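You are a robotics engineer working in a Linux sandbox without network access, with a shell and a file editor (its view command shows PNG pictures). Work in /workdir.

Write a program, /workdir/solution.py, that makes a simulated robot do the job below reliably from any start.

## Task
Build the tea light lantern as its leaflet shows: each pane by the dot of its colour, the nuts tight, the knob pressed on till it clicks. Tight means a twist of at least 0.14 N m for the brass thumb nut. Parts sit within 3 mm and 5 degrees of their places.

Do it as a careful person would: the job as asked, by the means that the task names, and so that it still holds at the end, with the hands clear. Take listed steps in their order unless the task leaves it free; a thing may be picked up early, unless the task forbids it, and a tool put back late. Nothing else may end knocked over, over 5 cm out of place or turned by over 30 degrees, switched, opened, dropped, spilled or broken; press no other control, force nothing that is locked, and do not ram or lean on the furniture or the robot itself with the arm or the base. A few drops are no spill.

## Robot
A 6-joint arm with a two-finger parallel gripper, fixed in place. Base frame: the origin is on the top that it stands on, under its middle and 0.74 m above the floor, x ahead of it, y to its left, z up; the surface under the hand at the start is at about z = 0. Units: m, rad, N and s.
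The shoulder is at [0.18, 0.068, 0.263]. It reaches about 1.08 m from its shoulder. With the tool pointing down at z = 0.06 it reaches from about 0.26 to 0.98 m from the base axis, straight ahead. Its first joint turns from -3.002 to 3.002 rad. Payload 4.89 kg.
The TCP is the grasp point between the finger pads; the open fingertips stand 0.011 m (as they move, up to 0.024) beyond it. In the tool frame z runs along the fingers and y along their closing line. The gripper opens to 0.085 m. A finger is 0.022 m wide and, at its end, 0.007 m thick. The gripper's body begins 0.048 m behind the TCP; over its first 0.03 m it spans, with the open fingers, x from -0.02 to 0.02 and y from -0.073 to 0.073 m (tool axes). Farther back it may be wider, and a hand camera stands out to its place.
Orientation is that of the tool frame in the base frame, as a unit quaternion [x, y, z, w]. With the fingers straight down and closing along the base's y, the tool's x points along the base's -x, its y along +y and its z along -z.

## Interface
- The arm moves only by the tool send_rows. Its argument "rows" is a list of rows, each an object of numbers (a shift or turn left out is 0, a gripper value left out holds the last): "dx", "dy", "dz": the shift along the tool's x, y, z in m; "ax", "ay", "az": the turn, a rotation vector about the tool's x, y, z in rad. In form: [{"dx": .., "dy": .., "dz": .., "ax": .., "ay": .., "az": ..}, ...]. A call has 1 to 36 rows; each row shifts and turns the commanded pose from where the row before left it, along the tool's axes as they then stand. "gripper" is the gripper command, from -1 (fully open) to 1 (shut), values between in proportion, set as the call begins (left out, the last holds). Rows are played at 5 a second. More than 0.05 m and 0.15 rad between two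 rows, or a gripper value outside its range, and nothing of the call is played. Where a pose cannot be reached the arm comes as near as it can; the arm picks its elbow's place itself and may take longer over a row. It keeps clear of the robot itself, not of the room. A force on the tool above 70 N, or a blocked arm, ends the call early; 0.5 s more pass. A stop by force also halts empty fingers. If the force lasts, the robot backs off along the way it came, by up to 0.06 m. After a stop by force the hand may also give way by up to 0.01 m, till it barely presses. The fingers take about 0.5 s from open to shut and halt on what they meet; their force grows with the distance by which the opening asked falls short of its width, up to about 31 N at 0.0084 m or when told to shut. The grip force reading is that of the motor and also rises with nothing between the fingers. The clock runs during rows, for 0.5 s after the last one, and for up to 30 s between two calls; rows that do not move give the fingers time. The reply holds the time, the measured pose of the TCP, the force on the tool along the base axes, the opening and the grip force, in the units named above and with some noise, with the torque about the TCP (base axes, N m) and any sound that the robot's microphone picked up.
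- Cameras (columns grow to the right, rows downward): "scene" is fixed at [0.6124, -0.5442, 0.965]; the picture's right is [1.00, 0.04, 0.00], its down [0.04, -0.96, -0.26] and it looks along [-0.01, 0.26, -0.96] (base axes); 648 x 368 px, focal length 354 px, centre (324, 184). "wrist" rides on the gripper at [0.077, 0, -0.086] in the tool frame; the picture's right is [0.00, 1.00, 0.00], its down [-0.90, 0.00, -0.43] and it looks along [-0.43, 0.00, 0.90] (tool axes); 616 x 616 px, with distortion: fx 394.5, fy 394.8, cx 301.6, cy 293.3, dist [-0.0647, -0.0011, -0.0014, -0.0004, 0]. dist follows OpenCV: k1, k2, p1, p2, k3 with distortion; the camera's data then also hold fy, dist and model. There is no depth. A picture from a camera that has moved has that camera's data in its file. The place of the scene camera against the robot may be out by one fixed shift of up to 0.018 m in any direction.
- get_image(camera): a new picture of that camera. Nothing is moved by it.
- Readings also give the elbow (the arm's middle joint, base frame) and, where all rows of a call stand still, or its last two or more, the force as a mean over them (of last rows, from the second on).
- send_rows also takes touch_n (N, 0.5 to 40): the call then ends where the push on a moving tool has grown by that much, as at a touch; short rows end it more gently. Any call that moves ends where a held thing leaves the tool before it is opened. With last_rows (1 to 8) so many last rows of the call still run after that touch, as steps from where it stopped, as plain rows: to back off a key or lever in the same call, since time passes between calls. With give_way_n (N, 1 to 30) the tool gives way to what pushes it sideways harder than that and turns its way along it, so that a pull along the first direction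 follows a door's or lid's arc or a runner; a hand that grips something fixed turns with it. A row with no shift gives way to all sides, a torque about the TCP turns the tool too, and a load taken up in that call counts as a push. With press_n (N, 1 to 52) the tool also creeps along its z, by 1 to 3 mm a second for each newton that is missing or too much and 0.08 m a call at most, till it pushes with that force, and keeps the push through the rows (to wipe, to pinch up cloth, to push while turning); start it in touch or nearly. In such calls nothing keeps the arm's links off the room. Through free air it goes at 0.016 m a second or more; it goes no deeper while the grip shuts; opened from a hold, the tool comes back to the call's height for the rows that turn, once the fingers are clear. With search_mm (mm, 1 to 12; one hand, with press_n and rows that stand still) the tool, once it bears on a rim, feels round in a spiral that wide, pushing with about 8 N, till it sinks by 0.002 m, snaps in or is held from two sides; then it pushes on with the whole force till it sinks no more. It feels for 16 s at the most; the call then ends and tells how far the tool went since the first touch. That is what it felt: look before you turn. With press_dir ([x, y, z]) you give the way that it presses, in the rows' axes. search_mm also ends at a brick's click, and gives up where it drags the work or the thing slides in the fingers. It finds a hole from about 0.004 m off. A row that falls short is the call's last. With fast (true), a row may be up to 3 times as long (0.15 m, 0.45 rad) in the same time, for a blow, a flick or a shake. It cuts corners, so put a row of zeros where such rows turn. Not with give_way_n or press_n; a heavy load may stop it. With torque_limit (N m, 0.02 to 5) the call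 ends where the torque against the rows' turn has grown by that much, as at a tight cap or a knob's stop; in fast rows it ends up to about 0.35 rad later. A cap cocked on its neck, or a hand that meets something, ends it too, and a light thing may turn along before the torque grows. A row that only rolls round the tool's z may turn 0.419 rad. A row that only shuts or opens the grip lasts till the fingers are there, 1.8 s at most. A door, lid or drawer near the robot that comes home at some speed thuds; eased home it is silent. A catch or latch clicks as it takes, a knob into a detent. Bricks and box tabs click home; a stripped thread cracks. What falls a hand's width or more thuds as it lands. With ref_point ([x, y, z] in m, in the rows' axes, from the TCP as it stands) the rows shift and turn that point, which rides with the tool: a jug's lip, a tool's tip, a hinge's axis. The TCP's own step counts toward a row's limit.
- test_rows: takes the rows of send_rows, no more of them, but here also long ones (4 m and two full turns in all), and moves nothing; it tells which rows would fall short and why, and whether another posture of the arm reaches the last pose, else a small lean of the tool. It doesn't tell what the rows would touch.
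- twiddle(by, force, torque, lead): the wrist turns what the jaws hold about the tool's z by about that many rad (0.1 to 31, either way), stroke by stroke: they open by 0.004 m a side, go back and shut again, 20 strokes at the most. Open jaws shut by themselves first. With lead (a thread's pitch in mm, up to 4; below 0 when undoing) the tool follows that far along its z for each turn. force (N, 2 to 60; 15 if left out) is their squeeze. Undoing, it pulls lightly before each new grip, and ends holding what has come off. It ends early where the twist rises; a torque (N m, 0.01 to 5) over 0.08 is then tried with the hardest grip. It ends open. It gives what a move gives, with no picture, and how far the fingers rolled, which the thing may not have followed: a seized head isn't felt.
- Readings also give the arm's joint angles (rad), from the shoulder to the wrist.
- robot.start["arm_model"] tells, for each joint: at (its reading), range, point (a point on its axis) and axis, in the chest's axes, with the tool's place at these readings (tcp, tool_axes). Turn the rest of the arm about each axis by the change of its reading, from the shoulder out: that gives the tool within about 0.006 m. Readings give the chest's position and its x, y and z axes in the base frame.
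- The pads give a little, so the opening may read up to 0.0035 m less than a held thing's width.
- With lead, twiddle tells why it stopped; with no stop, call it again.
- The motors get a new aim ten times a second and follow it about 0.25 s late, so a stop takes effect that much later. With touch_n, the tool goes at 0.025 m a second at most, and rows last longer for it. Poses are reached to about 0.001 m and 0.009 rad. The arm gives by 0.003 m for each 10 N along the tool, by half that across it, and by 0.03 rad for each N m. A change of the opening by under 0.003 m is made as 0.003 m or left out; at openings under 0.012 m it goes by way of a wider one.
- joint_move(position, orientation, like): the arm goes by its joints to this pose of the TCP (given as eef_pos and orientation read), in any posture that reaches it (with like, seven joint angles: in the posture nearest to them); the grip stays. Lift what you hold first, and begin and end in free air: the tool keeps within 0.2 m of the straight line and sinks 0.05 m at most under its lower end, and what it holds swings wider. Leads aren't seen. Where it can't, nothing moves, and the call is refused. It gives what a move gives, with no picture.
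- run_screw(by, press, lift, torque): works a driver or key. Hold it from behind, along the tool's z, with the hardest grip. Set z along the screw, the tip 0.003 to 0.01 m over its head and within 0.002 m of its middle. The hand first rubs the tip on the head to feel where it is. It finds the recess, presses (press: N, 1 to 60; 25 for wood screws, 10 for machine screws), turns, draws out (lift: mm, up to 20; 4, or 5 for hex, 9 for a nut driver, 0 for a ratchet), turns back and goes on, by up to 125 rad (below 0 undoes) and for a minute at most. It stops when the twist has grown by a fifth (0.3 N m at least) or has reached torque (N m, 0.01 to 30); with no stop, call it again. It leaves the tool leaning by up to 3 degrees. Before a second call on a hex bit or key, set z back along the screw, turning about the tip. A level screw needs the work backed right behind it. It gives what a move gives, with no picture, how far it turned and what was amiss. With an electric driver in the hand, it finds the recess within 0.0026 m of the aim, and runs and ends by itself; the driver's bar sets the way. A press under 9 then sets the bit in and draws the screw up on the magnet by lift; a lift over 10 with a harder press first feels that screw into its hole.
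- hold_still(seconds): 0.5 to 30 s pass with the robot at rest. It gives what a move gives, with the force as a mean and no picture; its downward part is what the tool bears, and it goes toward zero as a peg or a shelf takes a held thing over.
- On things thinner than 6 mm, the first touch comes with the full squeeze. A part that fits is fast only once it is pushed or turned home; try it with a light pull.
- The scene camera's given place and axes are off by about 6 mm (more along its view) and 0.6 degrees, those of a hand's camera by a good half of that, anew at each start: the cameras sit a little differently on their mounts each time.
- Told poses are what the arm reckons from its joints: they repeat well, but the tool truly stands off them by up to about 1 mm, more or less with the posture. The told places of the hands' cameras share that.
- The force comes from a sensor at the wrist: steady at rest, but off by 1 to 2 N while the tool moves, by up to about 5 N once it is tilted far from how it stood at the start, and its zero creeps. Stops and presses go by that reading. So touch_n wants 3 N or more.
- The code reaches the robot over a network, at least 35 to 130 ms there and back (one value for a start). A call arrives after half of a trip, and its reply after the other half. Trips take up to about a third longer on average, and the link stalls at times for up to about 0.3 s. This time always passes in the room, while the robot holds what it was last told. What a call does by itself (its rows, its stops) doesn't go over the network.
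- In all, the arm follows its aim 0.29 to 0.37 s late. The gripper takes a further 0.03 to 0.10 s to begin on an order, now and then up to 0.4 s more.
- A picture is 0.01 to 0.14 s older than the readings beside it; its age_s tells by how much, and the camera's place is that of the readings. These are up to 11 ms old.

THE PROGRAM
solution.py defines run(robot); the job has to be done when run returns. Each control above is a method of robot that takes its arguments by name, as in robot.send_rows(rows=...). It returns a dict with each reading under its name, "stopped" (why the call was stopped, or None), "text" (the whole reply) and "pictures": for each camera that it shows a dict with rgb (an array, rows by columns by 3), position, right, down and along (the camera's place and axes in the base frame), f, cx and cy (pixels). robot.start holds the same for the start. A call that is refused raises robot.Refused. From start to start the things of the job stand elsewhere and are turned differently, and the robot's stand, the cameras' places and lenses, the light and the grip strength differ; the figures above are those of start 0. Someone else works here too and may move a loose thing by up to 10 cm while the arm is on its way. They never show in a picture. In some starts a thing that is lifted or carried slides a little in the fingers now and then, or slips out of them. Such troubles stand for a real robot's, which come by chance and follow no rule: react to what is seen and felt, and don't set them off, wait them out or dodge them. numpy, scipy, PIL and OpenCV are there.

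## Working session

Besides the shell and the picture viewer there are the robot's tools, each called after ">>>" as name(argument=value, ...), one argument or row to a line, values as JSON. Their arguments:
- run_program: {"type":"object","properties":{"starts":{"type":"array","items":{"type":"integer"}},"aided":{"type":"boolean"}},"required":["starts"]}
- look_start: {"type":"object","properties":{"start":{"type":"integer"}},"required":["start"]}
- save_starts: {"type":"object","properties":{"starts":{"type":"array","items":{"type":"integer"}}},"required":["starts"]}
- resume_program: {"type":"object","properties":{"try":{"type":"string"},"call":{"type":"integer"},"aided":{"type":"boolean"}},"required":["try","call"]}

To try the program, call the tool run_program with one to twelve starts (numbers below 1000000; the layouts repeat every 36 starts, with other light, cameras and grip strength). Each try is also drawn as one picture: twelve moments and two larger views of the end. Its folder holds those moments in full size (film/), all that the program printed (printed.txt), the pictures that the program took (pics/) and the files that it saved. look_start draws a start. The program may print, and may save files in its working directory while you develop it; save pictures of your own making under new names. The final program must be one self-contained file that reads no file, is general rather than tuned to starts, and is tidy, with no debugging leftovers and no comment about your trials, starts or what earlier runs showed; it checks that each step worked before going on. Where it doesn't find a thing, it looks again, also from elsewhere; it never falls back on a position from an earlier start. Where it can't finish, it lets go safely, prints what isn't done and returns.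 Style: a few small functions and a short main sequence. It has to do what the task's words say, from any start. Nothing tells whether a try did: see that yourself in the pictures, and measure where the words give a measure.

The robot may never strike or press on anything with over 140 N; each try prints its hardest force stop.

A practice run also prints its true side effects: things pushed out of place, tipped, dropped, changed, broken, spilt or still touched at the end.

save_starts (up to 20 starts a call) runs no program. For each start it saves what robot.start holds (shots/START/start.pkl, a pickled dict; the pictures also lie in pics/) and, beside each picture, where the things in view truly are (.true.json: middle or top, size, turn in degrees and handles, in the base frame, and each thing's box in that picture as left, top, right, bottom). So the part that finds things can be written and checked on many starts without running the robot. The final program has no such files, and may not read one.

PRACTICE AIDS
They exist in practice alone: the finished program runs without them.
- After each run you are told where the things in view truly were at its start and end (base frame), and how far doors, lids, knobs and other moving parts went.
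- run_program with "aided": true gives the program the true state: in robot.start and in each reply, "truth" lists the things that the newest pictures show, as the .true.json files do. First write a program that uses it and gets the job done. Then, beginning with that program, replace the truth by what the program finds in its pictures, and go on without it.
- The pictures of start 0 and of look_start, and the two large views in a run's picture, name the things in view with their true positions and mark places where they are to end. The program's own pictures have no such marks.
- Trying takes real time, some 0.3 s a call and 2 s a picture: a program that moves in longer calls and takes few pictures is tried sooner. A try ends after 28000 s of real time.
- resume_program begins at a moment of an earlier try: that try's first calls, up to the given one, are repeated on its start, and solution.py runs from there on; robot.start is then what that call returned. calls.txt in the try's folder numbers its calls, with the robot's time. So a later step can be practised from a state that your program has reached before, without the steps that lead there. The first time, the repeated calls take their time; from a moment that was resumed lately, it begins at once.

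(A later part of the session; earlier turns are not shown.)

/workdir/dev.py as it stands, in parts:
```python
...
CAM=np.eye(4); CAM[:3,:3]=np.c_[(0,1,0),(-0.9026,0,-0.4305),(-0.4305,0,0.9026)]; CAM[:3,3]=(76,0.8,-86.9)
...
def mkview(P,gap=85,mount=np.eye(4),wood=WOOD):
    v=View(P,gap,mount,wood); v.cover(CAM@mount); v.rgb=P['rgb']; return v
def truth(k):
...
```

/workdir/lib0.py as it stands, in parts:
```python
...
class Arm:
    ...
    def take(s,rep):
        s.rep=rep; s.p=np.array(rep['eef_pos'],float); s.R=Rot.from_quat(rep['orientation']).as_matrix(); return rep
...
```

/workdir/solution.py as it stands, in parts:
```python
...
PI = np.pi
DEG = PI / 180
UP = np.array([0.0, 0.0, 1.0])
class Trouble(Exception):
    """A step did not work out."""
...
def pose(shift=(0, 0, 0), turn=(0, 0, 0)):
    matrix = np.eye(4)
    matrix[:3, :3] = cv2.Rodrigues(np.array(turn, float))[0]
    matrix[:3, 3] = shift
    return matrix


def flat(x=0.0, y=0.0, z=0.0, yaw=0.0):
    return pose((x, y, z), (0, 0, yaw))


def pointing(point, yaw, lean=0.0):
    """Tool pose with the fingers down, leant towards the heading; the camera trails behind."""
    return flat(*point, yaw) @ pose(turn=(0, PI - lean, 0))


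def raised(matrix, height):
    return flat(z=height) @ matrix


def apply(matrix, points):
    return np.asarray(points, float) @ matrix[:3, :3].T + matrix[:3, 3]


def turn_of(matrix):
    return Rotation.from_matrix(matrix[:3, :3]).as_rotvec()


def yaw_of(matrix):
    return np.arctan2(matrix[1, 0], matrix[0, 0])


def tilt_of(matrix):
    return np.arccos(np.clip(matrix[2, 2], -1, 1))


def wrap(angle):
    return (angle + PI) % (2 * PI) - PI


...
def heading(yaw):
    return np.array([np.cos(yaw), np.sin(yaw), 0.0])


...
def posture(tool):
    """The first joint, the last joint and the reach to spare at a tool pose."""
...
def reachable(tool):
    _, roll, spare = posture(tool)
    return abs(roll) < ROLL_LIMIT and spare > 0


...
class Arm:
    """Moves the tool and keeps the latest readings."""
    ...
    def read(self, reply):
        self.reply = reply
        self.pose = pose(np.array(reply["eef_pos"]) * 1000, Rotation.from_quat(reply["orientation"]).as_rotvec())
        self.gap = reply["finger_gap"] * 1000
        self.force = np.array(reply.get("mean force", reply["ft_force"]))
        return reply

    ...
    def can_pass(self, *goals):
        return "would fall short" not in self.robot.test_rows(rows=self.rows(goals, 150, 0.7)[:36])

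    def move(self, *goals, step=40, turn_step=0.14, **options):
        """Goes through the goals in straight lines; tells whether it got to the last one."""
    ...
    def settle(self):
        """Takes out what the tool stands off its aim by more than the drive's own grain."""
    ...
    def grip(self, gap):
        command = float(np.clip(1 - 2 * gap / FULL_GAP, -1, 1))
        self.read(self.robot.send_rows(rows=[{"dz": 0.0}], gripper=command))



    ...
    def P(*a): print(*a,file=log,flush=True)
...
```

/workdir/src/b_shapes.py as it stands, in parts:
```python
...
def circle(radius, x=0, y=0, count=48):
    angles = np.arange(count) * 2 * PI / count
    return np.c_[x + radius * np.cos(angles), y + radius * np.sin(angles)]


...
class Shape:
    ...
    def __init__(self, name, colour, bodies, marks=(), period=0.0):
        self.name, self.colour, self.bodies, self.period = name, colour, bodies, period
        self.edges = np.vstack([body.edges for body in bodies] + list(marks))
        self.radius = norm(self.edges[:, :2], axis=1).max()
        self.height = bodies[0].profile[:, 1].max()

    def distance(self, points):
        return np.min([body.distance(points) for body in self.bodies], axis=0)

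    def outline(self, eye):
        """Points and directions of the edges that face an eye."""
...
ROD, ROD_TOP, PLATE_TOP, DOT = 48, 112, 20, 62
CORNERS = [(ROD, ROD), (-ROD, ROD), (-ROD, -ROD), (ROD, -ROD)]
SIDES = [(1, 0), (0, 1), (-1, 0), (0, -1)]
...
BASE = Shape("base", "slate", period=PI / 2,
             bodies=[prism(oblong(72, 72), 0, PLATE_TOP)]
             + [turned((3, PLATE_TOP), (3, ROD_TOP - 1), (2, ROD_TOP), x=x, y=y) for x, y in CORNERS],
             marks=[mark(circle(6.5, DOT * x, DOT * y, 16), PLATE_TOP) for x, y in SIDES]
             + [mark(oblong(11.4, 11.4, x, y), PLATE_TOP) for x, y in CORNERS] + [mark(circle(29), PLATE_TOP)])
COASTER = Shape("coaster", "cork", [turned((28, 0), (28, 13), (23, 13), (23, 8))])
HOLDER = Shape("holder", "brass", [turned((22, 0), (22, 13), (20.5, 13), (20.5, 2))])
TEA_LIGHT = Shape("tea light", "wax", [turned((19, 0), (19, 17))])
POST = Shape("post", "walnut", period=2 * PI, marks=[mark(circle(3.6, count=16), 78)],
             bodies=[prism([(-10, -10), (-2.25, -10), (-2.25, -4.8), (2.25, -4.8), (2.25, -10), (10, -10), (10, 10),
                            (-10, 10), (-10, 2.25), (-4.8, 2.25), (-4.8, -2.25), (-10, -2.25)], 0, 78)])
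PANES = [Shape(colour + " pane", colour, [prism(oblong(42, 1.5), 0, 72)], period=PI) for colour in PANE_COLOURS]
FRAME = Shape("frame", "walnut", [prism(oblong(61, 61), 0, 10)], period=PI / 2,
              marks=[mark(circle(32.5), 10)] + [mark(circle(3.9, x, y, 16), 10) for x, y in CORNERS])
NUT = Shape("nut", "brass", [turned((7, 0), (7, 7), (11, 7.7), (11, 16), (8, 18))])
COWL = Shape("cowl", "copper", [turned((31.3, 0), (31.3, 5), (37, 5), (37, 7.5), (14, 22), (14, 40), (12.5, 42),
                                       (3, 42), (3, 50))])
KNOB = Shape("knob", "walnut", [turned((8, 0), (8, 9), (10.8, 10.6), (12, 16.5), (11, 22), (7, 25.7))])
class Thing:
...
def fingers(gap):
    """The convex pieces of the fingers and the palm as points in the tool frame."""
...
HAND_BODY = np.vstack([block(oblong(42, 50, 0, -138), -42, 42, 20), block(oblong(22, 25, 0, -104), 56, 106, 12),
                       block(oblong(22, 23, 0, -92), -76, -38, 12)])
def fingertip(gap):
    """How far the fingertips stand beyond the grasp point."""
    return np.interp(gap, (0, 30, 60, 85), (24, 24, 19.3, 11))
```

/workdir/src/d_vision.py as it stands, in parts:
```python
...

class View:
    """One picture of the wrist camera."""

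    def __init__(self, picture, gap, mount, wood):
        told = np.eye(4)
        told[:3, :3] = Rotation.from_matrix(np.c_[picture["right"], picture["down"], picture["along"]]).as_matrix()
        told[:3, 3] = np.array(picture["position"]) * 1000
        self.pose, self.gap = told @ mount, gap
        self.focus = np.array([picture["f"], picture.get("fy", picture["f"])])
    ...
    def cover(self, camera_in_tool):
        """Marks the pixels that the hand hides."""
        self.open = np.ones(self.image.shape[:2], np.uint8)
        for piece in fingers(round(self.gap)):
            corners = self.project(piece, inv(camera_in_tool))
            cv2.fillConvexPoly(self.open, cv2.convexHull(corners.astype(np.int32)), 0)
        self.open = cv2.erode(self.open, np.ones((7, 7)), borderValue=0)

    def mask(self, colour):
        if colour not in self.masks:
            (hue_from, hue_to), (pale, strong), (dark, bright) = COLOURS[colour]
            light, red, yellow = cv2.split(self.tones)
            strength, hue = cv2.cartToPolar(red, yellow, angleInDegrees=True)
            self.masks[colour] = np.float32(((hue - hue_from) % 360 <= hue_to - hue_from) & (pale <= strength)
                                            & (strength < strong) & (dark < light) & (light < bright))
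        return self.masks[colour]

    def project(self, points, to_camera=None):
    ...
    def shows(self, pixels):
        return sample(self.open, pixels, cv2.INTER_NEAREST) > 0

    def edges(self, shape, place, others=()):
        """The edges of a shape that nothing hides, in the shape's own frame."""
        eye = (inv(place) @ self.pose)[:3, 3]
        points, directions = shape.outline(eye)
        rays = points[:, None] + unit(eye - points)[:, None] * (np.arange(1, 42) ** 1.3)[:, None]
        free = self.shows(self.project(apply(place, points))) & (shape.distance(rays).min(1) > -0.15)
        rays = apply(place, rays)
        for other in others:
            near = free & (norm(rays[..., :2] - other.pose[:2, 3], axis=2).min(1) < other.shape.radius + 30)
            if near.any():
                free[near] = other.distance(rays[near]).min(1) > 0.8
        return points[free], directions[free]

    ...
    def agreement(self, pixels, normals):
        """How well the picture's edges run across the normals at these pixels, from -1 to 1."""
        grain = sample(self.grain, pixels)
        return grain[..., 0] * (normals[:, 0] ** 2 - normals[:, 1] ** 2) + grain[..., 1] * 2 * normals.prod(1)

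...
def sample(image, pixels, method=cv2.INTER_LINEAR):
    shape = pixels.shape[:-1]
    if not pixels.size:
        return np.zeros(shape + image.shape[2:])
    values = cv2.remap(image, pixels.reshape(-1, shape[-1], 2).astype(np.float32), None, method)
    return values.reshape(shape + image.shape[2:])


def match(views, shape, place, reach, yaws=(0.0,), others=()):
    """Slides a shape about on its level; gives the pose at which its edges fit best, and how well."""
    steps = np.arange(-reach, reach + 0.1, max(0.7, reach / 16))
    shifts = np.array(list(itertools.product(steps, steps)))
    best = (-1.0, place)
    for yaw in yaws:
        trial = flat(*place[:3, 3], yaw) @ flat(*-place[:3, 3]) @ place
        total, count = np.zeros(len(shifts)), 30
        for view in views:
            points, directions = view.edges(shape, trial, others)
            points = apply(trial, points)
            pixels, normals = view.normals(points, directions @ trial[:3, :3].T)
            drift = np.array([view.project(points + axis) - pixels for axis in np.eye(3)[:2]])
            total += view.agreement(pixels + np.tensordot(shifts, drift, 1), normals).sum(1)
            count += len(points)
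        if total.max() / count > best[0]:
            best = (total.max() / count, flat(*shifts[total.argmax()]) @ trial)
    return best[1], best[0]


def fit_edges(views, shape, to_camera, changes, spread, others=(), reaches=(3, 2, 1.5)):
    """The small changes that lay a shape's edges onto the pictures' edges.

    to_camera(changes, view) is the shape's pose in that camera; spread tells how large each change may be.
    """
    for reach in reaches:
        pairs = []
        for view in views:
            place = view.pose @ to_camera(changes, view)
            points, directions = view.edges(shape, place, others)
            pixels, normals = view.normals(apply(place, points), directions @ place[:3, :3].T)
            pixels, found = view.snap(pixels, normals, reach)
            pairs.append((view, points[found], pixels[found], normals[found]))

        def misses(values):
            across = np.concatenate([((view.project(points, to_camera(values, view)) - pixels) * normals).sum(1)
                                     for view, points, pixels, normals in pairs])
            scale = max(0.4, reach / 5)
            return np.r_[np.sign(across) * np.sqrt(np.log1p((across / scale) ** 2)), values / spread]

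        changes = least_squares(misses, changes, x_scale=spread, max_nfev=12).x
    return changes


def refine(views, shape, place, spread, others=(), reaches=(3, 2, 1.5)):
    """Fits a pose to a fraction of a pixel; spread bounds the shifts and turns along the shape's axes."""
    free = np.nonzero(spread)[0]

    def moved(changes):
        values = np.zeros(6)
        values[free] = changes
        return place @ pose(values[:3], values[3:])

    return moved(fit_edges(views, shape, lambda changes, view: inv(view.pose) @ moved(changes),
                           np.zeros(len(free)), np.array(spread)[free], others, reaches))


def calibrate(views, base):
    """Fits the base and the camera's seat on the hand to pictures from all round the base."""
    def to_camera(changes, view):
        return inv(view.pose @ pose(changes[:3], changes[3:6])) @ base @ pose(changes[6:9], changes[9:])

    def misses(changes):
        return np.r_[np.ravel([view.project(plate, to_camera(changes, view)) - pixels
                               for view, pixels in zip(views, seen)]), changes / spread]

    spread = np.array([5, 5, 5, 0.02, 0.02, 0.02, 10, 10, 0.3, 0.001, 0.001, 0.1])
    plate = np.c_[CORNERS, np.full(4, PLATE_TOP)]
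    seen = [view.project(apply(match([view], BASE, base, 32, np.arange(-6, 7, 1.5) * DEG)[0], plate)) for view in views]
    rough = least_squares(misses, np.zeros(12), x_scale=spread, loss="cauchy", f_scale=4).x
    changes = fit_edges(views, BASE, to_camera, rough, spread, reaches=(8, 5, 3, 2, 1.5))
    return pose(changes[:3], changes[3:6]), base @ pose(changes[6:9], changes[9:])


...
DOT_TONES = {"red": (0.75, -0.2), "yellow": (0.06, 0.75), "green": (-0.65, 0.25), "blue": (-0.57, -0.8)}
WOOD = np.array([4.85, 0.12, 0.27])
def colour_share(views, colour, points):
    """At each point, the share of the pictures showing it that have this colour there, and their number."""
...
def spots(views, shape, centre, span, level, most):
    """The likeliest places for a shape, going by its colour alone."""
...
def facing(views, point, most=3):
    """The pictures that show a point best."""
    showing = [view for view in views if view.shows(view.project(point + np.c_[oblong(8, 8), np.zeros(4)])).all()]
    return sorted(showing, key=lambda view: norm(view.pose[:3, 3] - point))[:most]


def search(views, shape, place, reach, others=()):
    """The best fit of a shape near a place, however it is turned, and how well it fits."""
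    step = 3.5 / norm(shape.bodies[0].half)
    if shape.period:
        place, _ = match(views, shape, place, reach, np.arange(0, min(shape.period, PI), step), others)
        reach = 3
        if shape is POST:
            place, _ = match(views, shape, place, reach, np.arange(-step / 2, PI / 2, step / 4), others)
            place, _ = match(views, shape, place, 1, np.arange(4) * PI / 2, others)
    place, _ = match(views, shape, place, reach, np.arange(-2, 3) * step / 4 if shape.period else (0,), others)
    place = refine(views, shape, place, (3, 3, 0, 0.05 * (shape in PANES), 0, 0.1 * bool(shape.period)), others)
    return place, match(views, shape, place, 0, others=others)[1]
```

```bash
cd /workdir && python - <<'EOF'
s=open('src/d_vision.py').read()
a=s.index('class View'); b=s.index('    def mask(self')
s=s[:a]+'''def camera_pose(picture):
    told = np.eye(4)
    told[:3, :3] = Rotation.from_matrix(np.c_[picture["right"], picture["down"], picture["along"]]).as_matrix()
    told[:3, 3] = np.array(picture["position"]) * 1000
    return told


class View:
    """One picture of the wrist camera, taken from a tool pose with the camera at its seat on the hand."""

    def __init__(self, picture, tool, seat, gap, wood):
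        self.tool, self.pose = tool, tool @ seat
        self.focus = np.array([picture["f"], picture.get("fy", picture["f"])])
        self.middle = np.array([picture["cx"], picture["cy"]])
        self.lens = picture.get("dist", np.zeros(5))
        self.image = cv2.GaussianBlur(picture["rgb"].astype(np.float32), (0, 0), 0.7)
        logs = np.log(self.image + 8)
        self.tones = np.dstack([logs.mean(2), -np.diff(logs)]) - wood.astype(np.float32)
        self.masks = {}
        along_x, along_y = (cv2.Sobel(logs, cv2.CV_32F, *order) / 8 for order in ((1, 0), (0, 1)))
        xx, yy, xy = (along_x ** 2).sum(2), (along_y ** 2).sum(2), (along_x * along_y).sum(2)
        self.grain = np.dstack([xx - yy, 2 * xy]) / (xx + yy + 0.002)[..., None]
        self.open = np.ones(self.image.shape[:2], np.uint8)
        for piece in fingers(round(gap)):
            cv2.fillConvexPoly(self.open, cv2.convexHull(self.project(piece, inv(seat)).astype(np.int32)), 0)
        self.open = cv2.erode(self.open, np.ones((7, 7)), borderValue=0)
        self.rgb = picture["rgb"]  # dev

'''+s[b:]
a=s.index('def match'); b=s.index('def fit_edges')
s=s[:a]+'''def match(views, shape, place, reach, turns=(0.0,), others=(), axes=None):
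    """The pose at which a shape's edges fit best, and how well they do.

    The shape is slid along the x and y of the axes and turned about their z; by default they lie level.
    """
    axes = flat(*place[:3, 3]) if axes is None else axes
    steps = np.linspace(-reach, reach, 2 * min(16, int(reach * 1.6)) + 1)
    shifts = np.array(list(itertools.product(steps, steps)))
    best, best_score = place, -1.0
    for turn in turns:
        trial = axes @ flat(yaw=turn) @ inv(axes) @ place
        total, count = np.zeros(len(shifts)), 30
        for view in views:
            points, directions = view.edges(shape, trial, others, 150)
            points = apply(trial, points)
            pixels, normals = view.normals(points, directions @ trial[:3, :3].T)
            drift = np.array([view.project(points + axis) - pixels for axis in axes[:3, :2].T])
            total += view.agreement(pixels + np.tensordot(shifts, drift, 1), normals).sum(1)
            count += len(points)
        if total.max() / count > best_score:
            best, best_score = pose(axes[:3, :2] @ shifts[total.argmax()]) @ trial, total.max() / count
    return best, best_score


'''+s[b:]
s=s.replace('''    def edges(self, shape, place, others=()):''','''    def edges(self, shape, place, others=(), most=600):''')
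s=s.replace('''        points, directions = shape.outline(eye)
''','''        points, directions = shape.outline(eye)
        points, directions = (array[::len(points) // most + 1] for array in (points, directions))
''')
a=s.index('def refine'); b=s.index('def calibrate')
s=s[:a]+'''def refine(views, shape, place, spread, others=(), axes=None):
    """Fits a pose to a fraction of a pixel; spread bounds the shifts along the axes and the turns about them."""
    axes = place if axes is None else axes
    free = np.nonzero(spread)[0]

    def moved(changes):
        values = np.zeros(6)
        values[free] = changes
        return axes @ pose(values[:3], values[3:]) @ inv(axes) @ place

    return moved(fit_edges(views, shape, lambda changes, view: inv(view.pose) @ moved(changes),
                           np.zeros(len(free)), np.array(spread)[free], others))


'''+s[b:]
a=s.index('def search')
s=s[:a]+'''def search(views, shape, place, reach, others=()):
    """The best fit of a shape near a place, however it is turned, and how well it fits."""
    step = 3.5 / norm(shape.bodies[0].half)
    turns = np.arange(0, min(shape.period, PI / 2 if shape is POST else PI), step) if shape.period else (0,)
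    place, _ = match(views, shape, place, reach, turns, others)
    return locate(views, shape, place, others)


def locate(views, shape, place, others=(), reach=5):
    """The exact pose of a shape that stands about at a place, and how well it fits there."""
    turns = np.arange(-3, 4) / norm(shape.bodies[0].half) if shape.period else (0,)
    place, _ = match(views, shape, place, reach, turns, others)
    place = refine(views, shape, place, (3, 3, 0, 0.05 * (shape in PANES), 0, 0.1 * bool(shape.period)), others)
    return match(views, shape, place, 0, np.arange(4 if shape is POST else 1) * PI / 2, others)
'''
open('src/d_vision.py','w').write(s)
s=open('dev.py').read()
s=s.replace("v=View(P,gap,mount,wood); v.cover(CAM@mount); v.rgb=P['rgb']; return v","return View(P,camera_pose(P)@inv(CAM),CAM@mount,gap,wood)")
open('dev.py','w').write(s)
EOF
cat > src/e_bench.py <<'EOF'


# ---------------------------------------------------------------- the bench

# The loose parts: how many there are of each and how high they stand before the work begins.
KIT = {FRAME: (1, 12), COWL: (1, 0), POST: (4, 0), **{pane: (1, 6) for pane in PANES},
       HOLDER: (1, 0), COASTER: (1, 0), TEA_LIGHT: (1, 0), NUT: (4, 0), KNOB: (1, 0)}
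GOOD_FIT = 0.42


def bearing(point):
    return np.arctan2(point[1], point[0])


class Bench:
    """The arm, its camera and what they know of the things on the table."""

    def __init__(self, robot):
        self.robot, self.arm = robot, Arm(robot)
        self.told_seat = inv(self.arm.pose) @ camera_pose(robot.start["pictures"]["wrist"])
        self.seat, self.wood = self.told_seat, WOOD
        self.views, self.loose, self.built = [], [], []
        self.base = self.held = self.hold = None
        self.dots = {}

    def things(self, but=None):
        return [thing for thing in [self.base, *self.built, *self.loose] if thing and thing not in (but, self.held)]

    def look(self):
        picture = self.robot.get_image(camera="wrist")["pictures"]["wrist"]
        view = View(picture, camera_pose(picture) @ inv(self.told_seat), self.seat, self.arm.gap, self.wood)
        self.views = self.views[-19:] + [view]
        snap(self, picture)  # dev
        return view

    def route(self, goal):
        """Waypoints to a pose over the top of everything, or None where the arm cannot go that way."""
        height = 165
        if self.held:
            lowest = apply(self.arm.aim @ self.hold, self.held.shape.edges[:, :3])[:, 2].min()
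            height = max(height, (170 if self.held.shape is KNOB else 135) + self.arm.aim[2, 3] - lowest)
        if any(thing.shape is COWL for thing in self.built) and not self.held:
            height = 210
        start, end = (raised(tool, max(0, height - tool[2, 3])) for tool in (self.arm.aim, goal))
        if norm(goal[:2, 3] - self.arm.aim[:2, 3]) < 15 and norm(turn_of(inv(goal) @ self.arm.aim)) < 0.15:
            return [goal]
        change = wrap(bearing(end[:2, 3]) - bearing(start[:2, 3]))
        middle = bearing(start[:2, 3]) + change / 2
        detours = [[], [pointing(heading(middle) * 520 + UP * max(start[2, 3], end[2, 3]), middle)],
                   [flat(yaw=change / 3) @ start], [flat(yaw=-change / 3) @ end]]
        for detour in detours:
            if self.arm.can_pass(start, *detour, end, goal):
                return [start, *detour, end, goal]
        return None

    def travel(self, goal):
        route = self.route(goal) if reachable(goal) else None
        return route is not None and self.arm.move(*route)

    def look_at(self, point, distance, yaw, leans=(-15, 0, -30, 15, 30)):
        """A picture with a point a little above its middle, from the first lean that the arm can take."""
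        for lean in leans:
            tool = pointing((0, 0, 0), yaw, lean * DEG)
            tool[:3, 3] = point - apply(tool @ self.seat, (0, -0.12 * distance, distance))
            if self.travel(tool):
                return self.look()
        return None

    def find_base(self):
        scene = camera_pose(self.robot.start["pictures"]["scene"])
        guess = bearing(scene[:3, 3] - scene[:3, 2] * scene[2, 3] / scene[2, 2])
        for turn in (0, 25, -25, 55, -55, 90, -90, 125, -125):
            yaw = guess + turn * DEG
            if not self.travel(pointing(heading(yaw) * 480 + UP * 380, yaw)):
                continue
            view = self.look()
            for spot in spots([view], BASE, heading(yaw) * 650, 500, 0, 2):
                place, score = search([view], BASE, flat(*spot), 25)
                note("base", place[:2, 3], score)  # dev
                if score > 0.55:
                    self.base = Thing(BASE, place)
                    return
        raise Trouble("the base was not found")

    def study_base(self):
        """Looks at the base from all round: that gives the camera's seat, the wood's tone and the dots."""
        top = apply(self.base.pose, UP * PLATE_TOP)
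        ways = [(0, -15), (-75, 10), (-160, -15), (60, 10), (130, -15)]
        views = [self.look_at(top, 285, bearing(top) + yaw * DEG, (lean, 0, -25)) for yaw, lean in ways]
        views = [view for view in views if view]
        correction, place = calibrate(views, self.base.pose)
        self.seat, self.base.pose = self.seat @ correction, flat(*place[:3, 3], yaw_of(place))
        for view in views:
            view.pose = view.tool @ self.seat
        note("seat", correction[:3, 3], turn_of(correction) * 1000, place[:3, 3], yaw_of(place) / DEG)  # dev
        if len(views) < 3 or match(views, BASE, self.base.pose, 0)[1] < 0.6:
            raise Trouble("the base could not be measured")

        def tone(outline, z):
            points = apply(self.base.pose, np.c_[outline, np.full(len(outline), z)])
            return np.median(np.vstack([sample(view.tones, view.project(points))[view.shows(view.project(points))]
                                        for view in views]), axis=0)

        change = tone(np.vstack([circle(radius) for radius in (115, 135, 155)]), 0)
        self.wood, self.views = self.wood + change, views
        for view in views:
            view.tones -= change
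        tones = np.array([tone(circle(3, DOT * x, DOT * y, 8), PLATE_TOP)[1:] for x, y in SIDES])
        order = min(itertools.permutations(DOT_TONES), key=lambda names: norm(tones - [DOT_TONES[n] for n in names]))
        self.dots = {colour: side for side, colour in enumerate(order)}

    def survey(self, shift=0):
        """Pictures of the whole work area."""
        yaw, distance = bearing(self.base.pose[:2, 3]), norm(self.base.pose[:2, 3])
        stations = [(distance + 130, -150, 10), (distance / 2 + 170, -150, -10), (290, -130, -25),
                    (290, 130, -25), (distance / 2 + 170, 150, -10), (distance + 130, 150, 10)]
        views = [self.look_at(heading(yaw) * (ahead - shift) + heading(yaw + PI / 2) * (aside - shift), 450, yaw,
                              (lean, lean - 15, lean + 15)) for ahead, aside, lean in stations]
        return [view for view in views if view]

    def spot_parts(self, views, shapes):
        """Adds the loose parts of these shapes that the pictures show and that are not known yet."""
        for shape in shapes:
            count, level = KIT[shape]
            for spot in spots(views, shape, self.base.pose[:3, 3], 540, level, count + 3):
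                if sum(thing.shape is shape for thing in self.built + self.loose) == count:
                    break
                middle = spot + UP * shape.height / 2
                nearest = facing(views, middle)
                if not nearest or any(thing.distance(middle) < 0 for thing in self.things()):
                    continue
                place, score = search(nearest, shape, flat(*spot), max(10, shape.radius / 2), self.things())
                note("spot", shape.name, place[:2, 3], round(yaw_of(place) / DEG), score)  # dev
                if score > GOOD_FIT and has_colour(nearest, shape, place) and not any(
                        thing.distance(apply(place, UP * shape.height / 2)) < 3 for thing in self.things()):
                    self.loose.append(Thing(shape, place))
EOF
cat >> src/d_vision.py <<'EOF'


def has_colour(views, shape, place):
    return colour_share(views, shape.colour, apply(place, shape.inside))[0].mean() > 0.4
EOF
python - <<'EOF'
s=open('/workdir/src/b_shapes.py').read()
s=s.replace('''        self.height = bodies[0].profile[:, 1].max()
''','''        self.height = bodies[0].profile[:, 1].max()
        self.inside = np.array([(*(bodies[0].half * spot), z * self.height) for z in (0.45, 0.7)
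                                for spot in circle(0.6, count=8)])
''')
open('/workdir/src/b_shapes.py','w').write(s)
EOF
cat > src/f_work.py <<'EOF'


# ---------------------------------------------------------------- picking and placing

# For each shape: its width between the pads, the height of the fingertips on it, how far off its middle it is held.
GRIPS = {COASTER: (56, 6.5, 0), HOLDER: (44, 6.5, 0), TEA_LIGHT: (38, 12, 0), POST: (20, 54, 0),
         **{pane: (3, 50, 0) for pane in PANES}, FRAME: (31, 1, 45.5), NUT: (22, 5, 0), COWL: (28, 24, 0),
         KNOB: (24, 8, 0)}
SPARE = 18


def hand_points(tool, gap):
    return apply(tool, np.vstack([*fingers(round(gap)), HAND_BODY]))


def clearance(points, things):
    """How near the points come to any of the things."""
    gaps = [30.0]
    for thing in things:
        near = norm(points[:, :2] - thing.pose[:2, 3], axis=1) < thing.shape.radius + 30
        gaps.extend(thing.distance(points[near]))
    return min(gaps)


def doubt(points, views):
    """The share of the points behind which no picture has shown the bare table."""
    points = points[points[:, 2] < 250][::5]
    seen = colour_share(views, "table", points)[0] > 0
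    return np.average(~seen, weights=np.where(points[:, 2] < 120, 3, 1))


def grasps(thing):
    """Tool poses that would hold a standing thing, each with its lean."""
    width, tips, aside = GRIPS[thing.shape]
    is_pane = thing.shape in PANES
    yaws = np.arange(0, 2 * PI, PI if is_pane else PI / 2 if thing.shape.period else PI / 12)
    leans = (0,) if thing.shape is FRAME else (0, 8, -8, 16, -16, 24, -24, 32, -32, 40, -40)
    for lean, yaw in itertools.product(np.array(leans) * DEG, yaws):
        tool = flat(yaw=yaw) @ pointing((0, aside, tips + 11 * abs(np.sin(lean))), 0, lean)
        yield thing.pose @ tool @ flat(z=-fingertip(width) + 8 * abs(np.sin(lean))) @ flat(z=-8 * abs(np.sin(lean))), lean


def plan_grasp(bench, thing):
    """The roomiest grasp that the arm can get to, and the way to the pose from which to look first."""
    opening = GRIPS[thing.shape][0] + SPARE
    others, ranked = bench.things(but=thing), []
    for tool, lean in grasps(thing):
        if not (reachable(tool) and reachable(raised(tool, max(90, 170 - tool[2, 3])))):
            continue
        points = hand_points(tool, opening)
        room = clearance(points, others)
        if room > 1:
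            cost = abs(lean) * 12 + 4 * doubt(points, bench.views) + max(0, 12 - room) / 5 + abs(posture(tool)[1]) / 8
            ranked.append((cost, len(ranked), tool))
    for cost, _, tool in sorted(ranked)[:60]:
        route = bench.route(raised(tool, 80))
        if route and bench.arm.can_pass(*route, tool):
            note("grasp", thing.shape.name, tool[:3, 3], "cost", cost, "posture", np.array(posture(tool)), "lean", (PI - tilt_of(tool)) / DEG)  # dev
            return tool, route
    raise Trouble(f"the {thing.shape.name} is out of reach")


def pick(bench, thing):
    arm, shape = bench.arm, thing.shape
    width = GRIPS[shape][0]
    tool, route = plan_grasp(bench, thing)
    grasp = inv(thing.pose) @ tool
    arm.move(*route, gripper=-1.0)
    view = bench.look()
    place, score = locate([view], shape, thing.pose, bench.things(but=thing), 8)
    note("hover", shape.name, (inv(thing.pose) @ place)[:3, 3], turn_of(inv(thing.pose) @ place) / DEG, score)  # dev
    show(view, shape, place)  # dev
    thing.pose = place @ flat(yaw=-round(yaw_of(inv(thing.pose) @ place) / (PI / 2)) * PI / 2)
    tool = thing.pose @ grasp
    thing.pose = place
    arm.grip(width + SPARE)
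    arm.move(raised(tool, shape.height - GRIPS[shape][1] + 8))
    arm.settle()
    landed = arm.move(tool, step=4, touch_n=6)
    arm.settle()
    arm.grip(0)
    view = bench.look()
    place = refine([view], shape, thing.pose, (3, 3, 0, 0.05 * (shape in PANES), 0, 0.1 * bool(shape.period)), bench.things(but=thing))
    show(view, shape, place)  # dev
    note("closed", landed, "gap", arm.gap, "force", arm.force, (inv(tool) @ view.tool)[:3, 3], "moved", (inv(view.tool) @ place - inv(view.tool) @ thing.pose)[:3, 3], match([view], shape, place, 0)[1])  # dev
    thing.pose = place
    bench.held, bench.hold = thing, inv(view.tool) @ place
    arm.move(raised(arm.aim, 25), step=8)
    note("lifted", arm.gap, arm.force)  # dev


def check_hold(bench, view):
    shape = bench.held.shape
    axes = view.tool @ pose((0, 0, 12), (PI / 2, 0, 0))
    place = refine([view], shape, view.tool @ bench.hold, (1, 1, 0.3, 0.01, 0.01, 0.03), axes=axes)
    change = inv(axes) @ place @ inv(view.tool @ bench.hold) @ axes
    note("hold", change[:3, 3], turn_of(change) / DEG, match([view], shape, place, 0)[1], "gap", bench.arm.gap)  # dev
    show(view, shape, place)  # dev


def plan_place(bench, seat):
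    """The turn of the held thing at its seat that gives the hand most room."""
    shape, ranked = bench.held.shape, []
    first = yaw_of(bench.base.pose) - yaw_of(seat @ inv(bench.hold)) if not shape.period else 0
    for yaw in first + np.arange(0, 2 * PI, shape.period or PI / 4):
        tool = seat @ flat(yaw=yaw) @ inv(bench.hold)
        if reachable(tool) and reachable(raised(tool, 120)):
            room = clearance(hand_points(tool, GRIPS[shape][0] + 10), bench.things())
            ranked.append((max(0, 10 - room) + abs(posture(tool)[1]) / 8, yaw, room))
    note("place", min(ranked))  # dev
    return flat(yaw=min(ranked)[1])


def line_up(bench, goal):
    """Brings the held thing's foot exactly to a pose."""
    arm = bench.arm
    arm.move(goal @ inv(bench.hold))
    for _ in range(5):
        miss = (goal - arm.pose @ bench.hold)[:3, 3]
        note("  miss", miss)  # dev
        if norm(miss[:2]) < 0.45:
            break
        arm.move(pose(miss * (0.9, 0.9, 0)) @ arm.aim)


def lower(bench, depth, step, force):
    arm = bench.arm
    arrived = arm.move(raised(arm.aim, -depth), step=step, touch_n=force)
    note("  lower", round(depth, 1), arrived, "foot", (inv(bench.base.pose) @ arm.pose @ bench.hold)[:3, 3], arm.force, arm.reply["stopped"], [l for l in arm.reply["text"].split("\n") if "sound" in l or "hear" in l])  # dev
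    return arrived


def foot_height(bench):
    return (inv(bench.base.pose) @ bench.arm.pose @ bench.hold)[2, 3]


def insert(bench, seat, entry):
    arm, thing = bench.arm, bench.held
    seat = seat @ plan_place(bench, bench.base.pose @ seat)
    above = raised(seat, entry + 5 - seat[2, 3])
    bench.travel(raised(bench.base.pose @ above, 4) @ inv(bench.hold))
    view = bench.look()
    check_hold(bench, view)
    thing.pose = view.tool @ bench.hold
    place, score = locate([view], BASE, bench.base.pose, bench.built + [thing], 3)
    note("base moved", (inv(bench.base.pose) @ place)[:3, 3], turn_of(inv(bench.base.pose) @ place)[2] / DEG, score)  # dev
    bench.base.pose = place
    line_up(bench, bench.base.pose @ above)
    if lower(bench, 9, 1, 4):
        if foot_height(bench) > seat[2, 3] + 8:
            lower(bench, foot_height(bench) - seat[2, 3] - 6, 3, 6)
        lower(bench, foot_height(bench) - seat[2, 3] + 6, 1, 6)
    thing.pose = bench.base.pose @ seat


def release(bench):
    arm, thing = bench.arm, bench.held
    arm.grip(GRIPS[thing.shape][0] + 10)
    bench.held = None
    bench.loose.remove(thing)
    bench.built.append(thing)
    arm.move(raised(arm.aim, 10), raised(arm.aim, 70), gripper=None)
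    arm.grip(85)
    view = bench.look()
    place = refine([view], thing.shape, thing.pose, (2, 2, 2, 0, 0, 0.1 * bool(thing.shape.period)), bench.things(but=thing))
    note("left", (inv(thing.pose) @ place)[:3, 3], turn_of(inv(thing.pose) @ place) / DEG, match([view], thing.shape, place, 0, others=bench.things(but=thing))[1])  # dev
    show(view, thing.shape, place)  # dev
EOF
sed -i 's/, gripper=None)/)/' src/f_work.py
cat > devhooks.py <<'EOF'


import pickle as _pk, time as _time
_log=[None]; _t0=_time.time(); _shown=[]; _bench=[None]; _count=[0]
def note(*a):
    if _log[0] is None: _log[0]=open('log.txt','w')
    def f(x):
        if isinstance(x,np.ndarray): return '['+' '.join('%.2f'%v if abs(v)<10 else '%.1f'%v for v in x.ravel())+']'
        if isinstance(x,(float,np.floating)): return '%.2f'%x
        if isinstance(x,(tuple,list)): return '('+' '.join(f(y) for y in x)+')'
        return str(x)
    t=_bench[0].arm.reply['t'] if _bench[0] else 0
    print('%4.0f'%t,*map(f,a),file=_log[0],flush=True)
def snap(bench,picture):
    _bench[0]=bench; _count[0]+=1
    v=bench.views[-1]; v.number=_count[0]
    _pk.dump(dict(tool=v.tool,seat=bench.seat,gap=bench.arm.gap,wood=bench.wood,held=bench.held and bench.held.shape.name,hold=bench.hold,t=bench.arm.reply['t'],
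        things=[(t.shape.name,t.pose) for t in bench.things()]),open('view%03d.pkl'%_count[0],'wb'))
def show(view,shape,place,others=()):
    p=view.project(apply(place,view.edges(shape,place,others)[0])); q=view.project(apply(place,shape.edges[:,:3]))
    c=(q.min(0)+q.max(0))/2; h=int(min(308,max(q.max(0)-q.min(0))/2+25)); lo=np.clip(c-h,0,616-2*h).astype(int); z=300/(2*h)
    im=cv2.resize(view.rgb[lo[1]:lo[1]+2*h,lo[0]:lo[0]+2*h,::-1],(300,300),interpolation=cv2.INTER_CUBIC if z>1 else cv2.INTER_AREA)
    for r in (p-lo+.5)*z-.5: cv2.circle(im,tuple(np.round(r*16).astype(int).tolist()),10,(255,255,0),-1,cv2.LINE_AA,4)
    cv2.putText(im,'%s v%d t%.0f'%(shape.name,view.number,_bench[0].arm.reply['t']),(3,14),0,.45,(0,255,0),1)
    _shown.append(1); cv2.imwrite('show%03d.jpg'%len(_shown),im)
_SH={s.name:s for s in [BASE,*KIT]}
def checkpoint(bench,tag):
    bench.robot.hold_still(seconds=0.5)
    d=dict(seat=bench.seat,told_seat=bench.told_seat,wood=bench.wood,dots=bench.dots,base=bench.base.pose,aim=bench.arm.aim,
        loose=[(t.shape.name,t.pose) for t in bench.loose],built=[(t.shape.name,t.pose) for t in bench.built])
    _pk.dump(d,open('cp_%s.pkl'%tag,'wb')); note('CHECKPOINT',tag,'real',_time.time()-_t0)
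def restore(robot,path):
    d=_pk.load(open(path,'rb')); b=Bench.__new__(Bench); b.robot=robot; b.arm=Arm(robot); b.arm.aim=d['aim']
    b.seat,b.told_seat,b.wood,b.dots=d['seat'],d['told_seat'],d['wood'],d['dots']; b.base=Thing(BASE,d['base']); b.views=[]; b.held=b.hold=None
    b.loose=[Thing(_SH[n],p) for n,p in d['loose']]; b.built=[Thing(_SH[n],p) for n,p in d['built']]; _bench[0]=b
    return b
EOF
cat > t1.py <<'EOF'

def run(robot):
    bench=Bench(robot)
    bench.find_base(); bench.study_base(); bench.survey(); bench.spot_parts(bench.views,KIT); note(bench.dots)
    checkpoint(bench,'survey')
    steps=[(COASTER,flat(z=16),20),(HOLDER,flat(z=24),29),(TEA_LIGHT,flat(z=26),37)]+[(POST,flat(*CORNERS[k],16,k*PI/2),112) for k in range(4)]
    for k,(shape,seat,entry) in enumerate(steps):
        pick(bench,[t for t in bench.loose if t.shape is shape][0]); insert(bench,seat,entry); release(bench); checkpoint(bench,k)
EOF
cat src/*.py devhooks.py t1.py > solution.py; python -c "import solution"
```

```text
(no output)
```

>>> run_program(
  starts=[0],
)

```text
start 0: the program crashed; ended at 194 s after 206 calls; force stops 0; side effects: ln post2 is still touched; picture: runs/012_start0/film.png
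truly, at the start (base frame, m): slate lantern base middle [0.609, -0.309, 0.056], turned 137.0 degrees; cork coaster middle [0.335, -0.056, 0.007], turned 75.0 degrees; tea light holder middle [0.534, -0.153, 0.007], turned 152.0 degrees; white tea light middle [0.633, -0.145, 0.014], turned -136.0 degrees; grooved post middle [0.375, -0.122, 0.039], turned 179.0 degrees; grooved post middle [0.37, -0.192, 0.039], turned -74.0 degrees; grooved post middle [0.342, -0.241, 0.039], turned -51.0 degrees; grooved post middle [0.427, -0.25, 0.039], turned -60.0 degrees; red pane middle [0.805, -0.458, 0.042], turned -35.0 degrees; yellow pane middle [0.758, -0.527, 0.042], turned -35.0 degrees; green pane middle [0.828, -0.425, 0.042], turned -35.0 degrees; blue pane middle [0.781, -0.494, 0.042], turned -35.0 degrees; top frame middle [0.504, -0.021, 0.017], turned -54.0 degrees; copper vent cowl middle [0.415, -0.372, 0.025], turned -25.0 degrees; brass thumb nut middle [0.539, -0.484, 0.009], turned 177.0 degrees; brass thumb nut middle [0.58, -0.45, 0.009], turned -155.0 degrees
truly, at the end (base frame, m): slate lantern base middle [0.609, -0.309, 0.056], turned 137.0 degrees; cork coaster middle [0.61, -0.31, 0.023], turned -58.0 degrees; tea light holder middle [0.609, -0.309, 0.032], turned 139.0 degrees; white tea light middle [0.609, -0.309, 0.042], turned -149.0 degrees; grooved post middle [0.375, -0.122, 0.039], turned 179.0 degrees; grooved post middle [0.607, -0.241, 0.056], turned 46.0 degrees; grooved post middle [0.342, -0.24, 0.063], turned -51.0 degrees; grooved post middle [0.427, -0.25, 0.039], turned -60.0 degrees; red pane middle [0.805, -0.458, 0.042], turned -35.0 degrees; yellow pane middle [0.758, -0.527, 0.042], turned -35.0 degrees; green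 pane middle [0.828, -0.425, 0.042], turned -35.0 degrees; blue pane middle [0.781, -0.494, 0.042], turned -35.0 degrees; top frame middle [0.504, -0.021, 0.017], turned -54.0 degrees; copper vent cowl middle [0.415, -0.372, 0.025], turned -25.0 degrees; brass thumb nut middle [0.539, -0.484, 0.009], turned 177.0 degrees; brass thumb nut middle [0.58, -0.45, 0.009], turned -155.0 degrees
Traceback (most recent call last):
  File "solution.py", line 915, in run
    pick(bench,[t for t in bench.loose if t.shape is shape][0]); insert(bench,seat,entry); release(bench); checkpoint(bench,k)
                                                                 ~~~~~~^^^^^^^^^^^^^^^^^^
  File "solution.py", line 843, in insert
    seat = seat @ plan_place(bench, bench.base.pose @ seat)
                  ~~~~~~~~~~^^^^^^^^^^^^^^^^^^^^^^^^^^^^^^^
  File "solution.py", line 814, in plan_place
    note("place", min(ranked))  # dev
                  ~~~^^^^^^^^
ValueError: min() iterable argument is empty
```

```bash
cd /workdir && cat > shows.py <<'EOF'
import sys,glob,cv2,numpy as np
d=sys.argv[1]; fs=sorted(glob.glob(d+'/show*.jpg'))
if len(sys.argv)>2: fs=eval('fs[%s]'%sys.argv[2])
ims=[cv2.imread(f) for f in fs]; cols=min(len(ims),int(sys.argv[3]) if len(sys.argv)>3 else 6)
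while len(ims)%cols: ims.append(ims[0]*0)
cv2.imwrite('/workdir/v/a.png',np.vstack([np.hstack(ims[i:i+cols]) for i in range(0,len(ims),cols)]))
EOF
cut -c1-220 runs/012_start0/log.txt; python shows.py runs/012_start0; ls runs/012_start0 | head -80 | tr '\n' ' '
```

```text
   3 base [604.4 -306.6] 0.65
  23 seat [-2.57 2.26 4.72] [-3.11 3.46 -11.6] [608.7 -308.8 -0.01] 46.55
  40 spot frame [503.6 -20.6] 36 0.71
  40 spot cowl [413.9 -372.4] 0 0.76
  40 spot post [771.6 -112.8] 175 0.10
  40 spot post [369.0 -192.0] -74 0.64
  40 spot post [341.1 -240.2] -54 0.58
  40 spot post [374.5 -121.5] 179 0.66
  40 spot post [426.8 -250.3] -60 0.69
  40 spot red pane [805.7 -455.4] 145 0.51
  40 spot yellow pane [758.6 -524.6] 145 0.58
  40 spot green pane [829.1 -424.0] 144 0.53
  40 spot blue pane [776.4 -495.3] 145 0.56
  40 spot holder [533.3 -153.2] 0 0.81
  40 spot coaster [334.6 -55.0] 0 0.67
  40 spot tea light [257.4 235.1] 0 0.25
  40 spot tea light [633.1 -144.4] 0 0.80
  40 spot nut [657.0 -446.7] 0 0.70
  40 spot nut [580.1 -449.9] 0 0.70
  40 spot nut [688.3 -405.1] 0 0.71
  40 spot nut [538.8 -484.0] 0 0.68
  40 spot knob [681.5 -190.6] 0 0.55
  40 {'red': 0, 'yellow': 1, 'green': 2, 'blue': 3}
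  40 CHECKPOINT survey real 40.19
  40 grasp coaster [334.6 -57.8 27.8] cost 2.07 posture [-0.80 -2.38 654.3] lean 8.00
  57 hover coaster [0.15 -0.57 0.00] [0.00 0.00 0.00] 0.59
  64 closed True gap 54.20 force [-0.16 -0.04 -0.16] [0.06 -0.35 -0.17] moved [-0.21 0.11 0.03] 0.40
  66 lifted 54.20 [0.20 -0.30 -0.50]
  66 place (4.82 3.14 5.19)
  72 hold [-0.32 0.63 0.01] [0.06 0.28 0.74] 0.49 gap 54.20
  72 base moved [0.24 -0.40 0.00] 0.01 0.58
  73   miss [0.54 0.89 0.12]
  74   miss [-0.46 -0.41 0.42]
  74   miss [-0.46 -0.31 0.32]
  76   miss [0.44 0.69 0.32]
  76   miss [0.54 -0.41 0.52]
  80   lower 9 False foot [0.03 -0.74 18.7] [-0.10 0.10 0.30] stopped in row 8: the force on the tool changed by as much as was asked; the commanded pose now lies on the row's line, as far along as the tool got ()
  83 left [0.56 0.85 1.17] [0.00 0.00 0.00] 0.61
  83 CHECKPOINT 0 real 70.24
  83 grasp holder [533.3 -153.2 28.3] cost 0.03 posture [-0.59 -0.06 432.8] lean 0.00
  88 hover holder [0.11 0.05 0.00] [0.00 0.00 0.00] 0.62
  96 closed True gap 43.70 force [0.36 -0.49 0.29] [0.16 0.09 -0.08] moved [-0.41 0.46 0.00] 0.55
  98 lifted 43.70 [0.30 -0.10 -1.30]
  98 place (6.92 5.24 3.09)
 101 hold [0.43 -0.46 -0.05] [-0.09 0.17 0.23] 0.55 gap 43.70
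 101 base moved [-0.09 0.13 0.00] 0.01 0.61
 103   miss [0.57 -0.76 0.28]
 104   miss [-0.33 0.14 -0.32]
 106   lower 9 True foot [0.02 -0.48 26.3] [-0.20 0.00 1.90] None ()
 108   lower 8.30 False foot [0.05 -0.40 26.3] [-0.10 -0.40 1.50] stopped in row 5: the force on the tool changed by as much as was asked; the commanded pose now lies on the row's line, as far along as the tool got ()
 112 left [1.05 -0.83 -2.91] [0.00 0.00 -0.00] 0.60
 112 CHECKPOINT 1 real 95.89
 112 grasp tea light [633.1 -144.4 34.7] cost 0.04 posture [-0.48 0.05 336.2] lean 0.00
 116 hover tea light [0.54 -1.12 0.00] [0.00 0.00 0.00] 0.65
 122 closed True gap 37.10 force [-0.24 -0.50 0.72] [0.13 0.01 0.23] moved [-0.01 0.42 -0.00] 0.34
 124 lifted 37.10 [-0.10 -0.30 -0.80]
 124 place (7.76 5.24 2.24)
 127 hold [0.79 -3.29 0.01] [-0.41 -0.05 -2.26] 0.62 gap 37.10
 127 base moved [0.21 -0.07 0.00] 0.02 0.62
 128   miss [0.24 0.61 -0.38]
 129   miss [0.04 -0.59 -0.18]
 130   miss [0.04 -0.59 -0.18]
 131   miss [0.04 0.71 0.12]
 132   miss [0.04 0.61 0.12]
 136   lower 9 True foot [0.40 0.29 33.7] [0.10 -0.40 -0.30] None ()
 138   lower 13.70 False foot [0.56 -0.06 28.1] [-0.10 -0.50 1.00] stopped in row 10: the force on the tool changed by as much as was asked; the commanded pose now lies on the row's line, as far along as the tool got ()
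 142 left [0.99 -0.51 -0.77] [0.00 0.00 0.00] 0.59
 142 CHECKPOINT 2 real 122.83
 142 grasp post [369.0 -192.0 78.0] cost 0.13 posture [-0.93 0.36 567.1] lean 0.00
 146 hover post [0.56 0.63 0.00] [0.00 0.00 0.27] 0.59
 153 closed True gap 19.90 force [0.05 -0.55 0.17] [0.00 -0.65 0.54] moved [0.04 0.18 -0.00] 0.52
 154 lifted 19.90 [-0.30 -0.70 -0.90]
 154 place (0.17 0.00 11.18)
 159 hold [-0.59 0.55 -0.06] [0.07 -0.17 -0.43] 0.54 gap 19.90
 159 base moved [-0.09 0.36 0.00] -0.03 0.68
 160   miss [-0.95 0.65 -0.05]
 161   miss [0.35 -0.45 0.05]
 162   miss [0.45 -0.45 0.05]
 163   miss [0.25 0.55 0.15]
 164   miss [-0.65 0.45 0.15]
 168   lower 9 True foot [47.8 47.9 108.2] [-0.10 -0.70 0.00] None ()
 174   lower 86.20 True foot [47.9 47.6 21.2] [-0.40 -0.90 0.40] None ()
 176   lower 11.20 False foot [47.5 48.1 19.6] [-0.40 -0.20 0.90] stopped in row 6: the force on the tool changed by as much as was asked; the commanded pose now lies on the row's line, as far along as the tool got ()
 180 left [-0.52 -0.11 0.10] [0.00 0.00 -0.92] 0.57
 180 CHECKPOINT 3 real 158.85
 180 grasp post [341.1 -240.2 78.0] cost 0.04 posture [-1.08 -0.14 560.8] lean 0.00
 185 hover post [0.04 0.38 0.00] [0.00 0.00 2.77] 0.59
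 193 closed True gap 19.90 force [-0.05 -0.60 0.29] [-0.37 -0.35 -0.02] moved [-0.26 0.35 -0.00] 0.54
 194 lifted 19.90 [0.10 -0.40 -0.90]
calls.txt cp_0.pkl cp_1.pkl cp_2.pkl cp_3.pkl cp_survey.pkl film film.png log.txt pics printed.txt show001.jpg show002.jpg show003.jpg show004.jpg show005.jpg show006.jpg show007.jpg show008.jpg show009.jpg show010.jpg show011.jpg show012.jpg show013.jpg show014.jpg show015.jpg show016.jpg show017.jpg show018.jpg solution.py view001.pkl view002.pkl view003.pkl view004.pkl view005.pkl view006.pkl view007.pkl view008.pkl view009.pkl view010.pkl view011.pkl view012.pkl view013.pkl view014.pkl view015.pkl view016.pkl view017.pkl view018.pkl view019.pkl view020.pkl view021.pkl view022.pkl view023.pkl view024.pkl view025.pkl view026.pkl view027.pkl view028.pkl view029.pkl view030.pkl 
```

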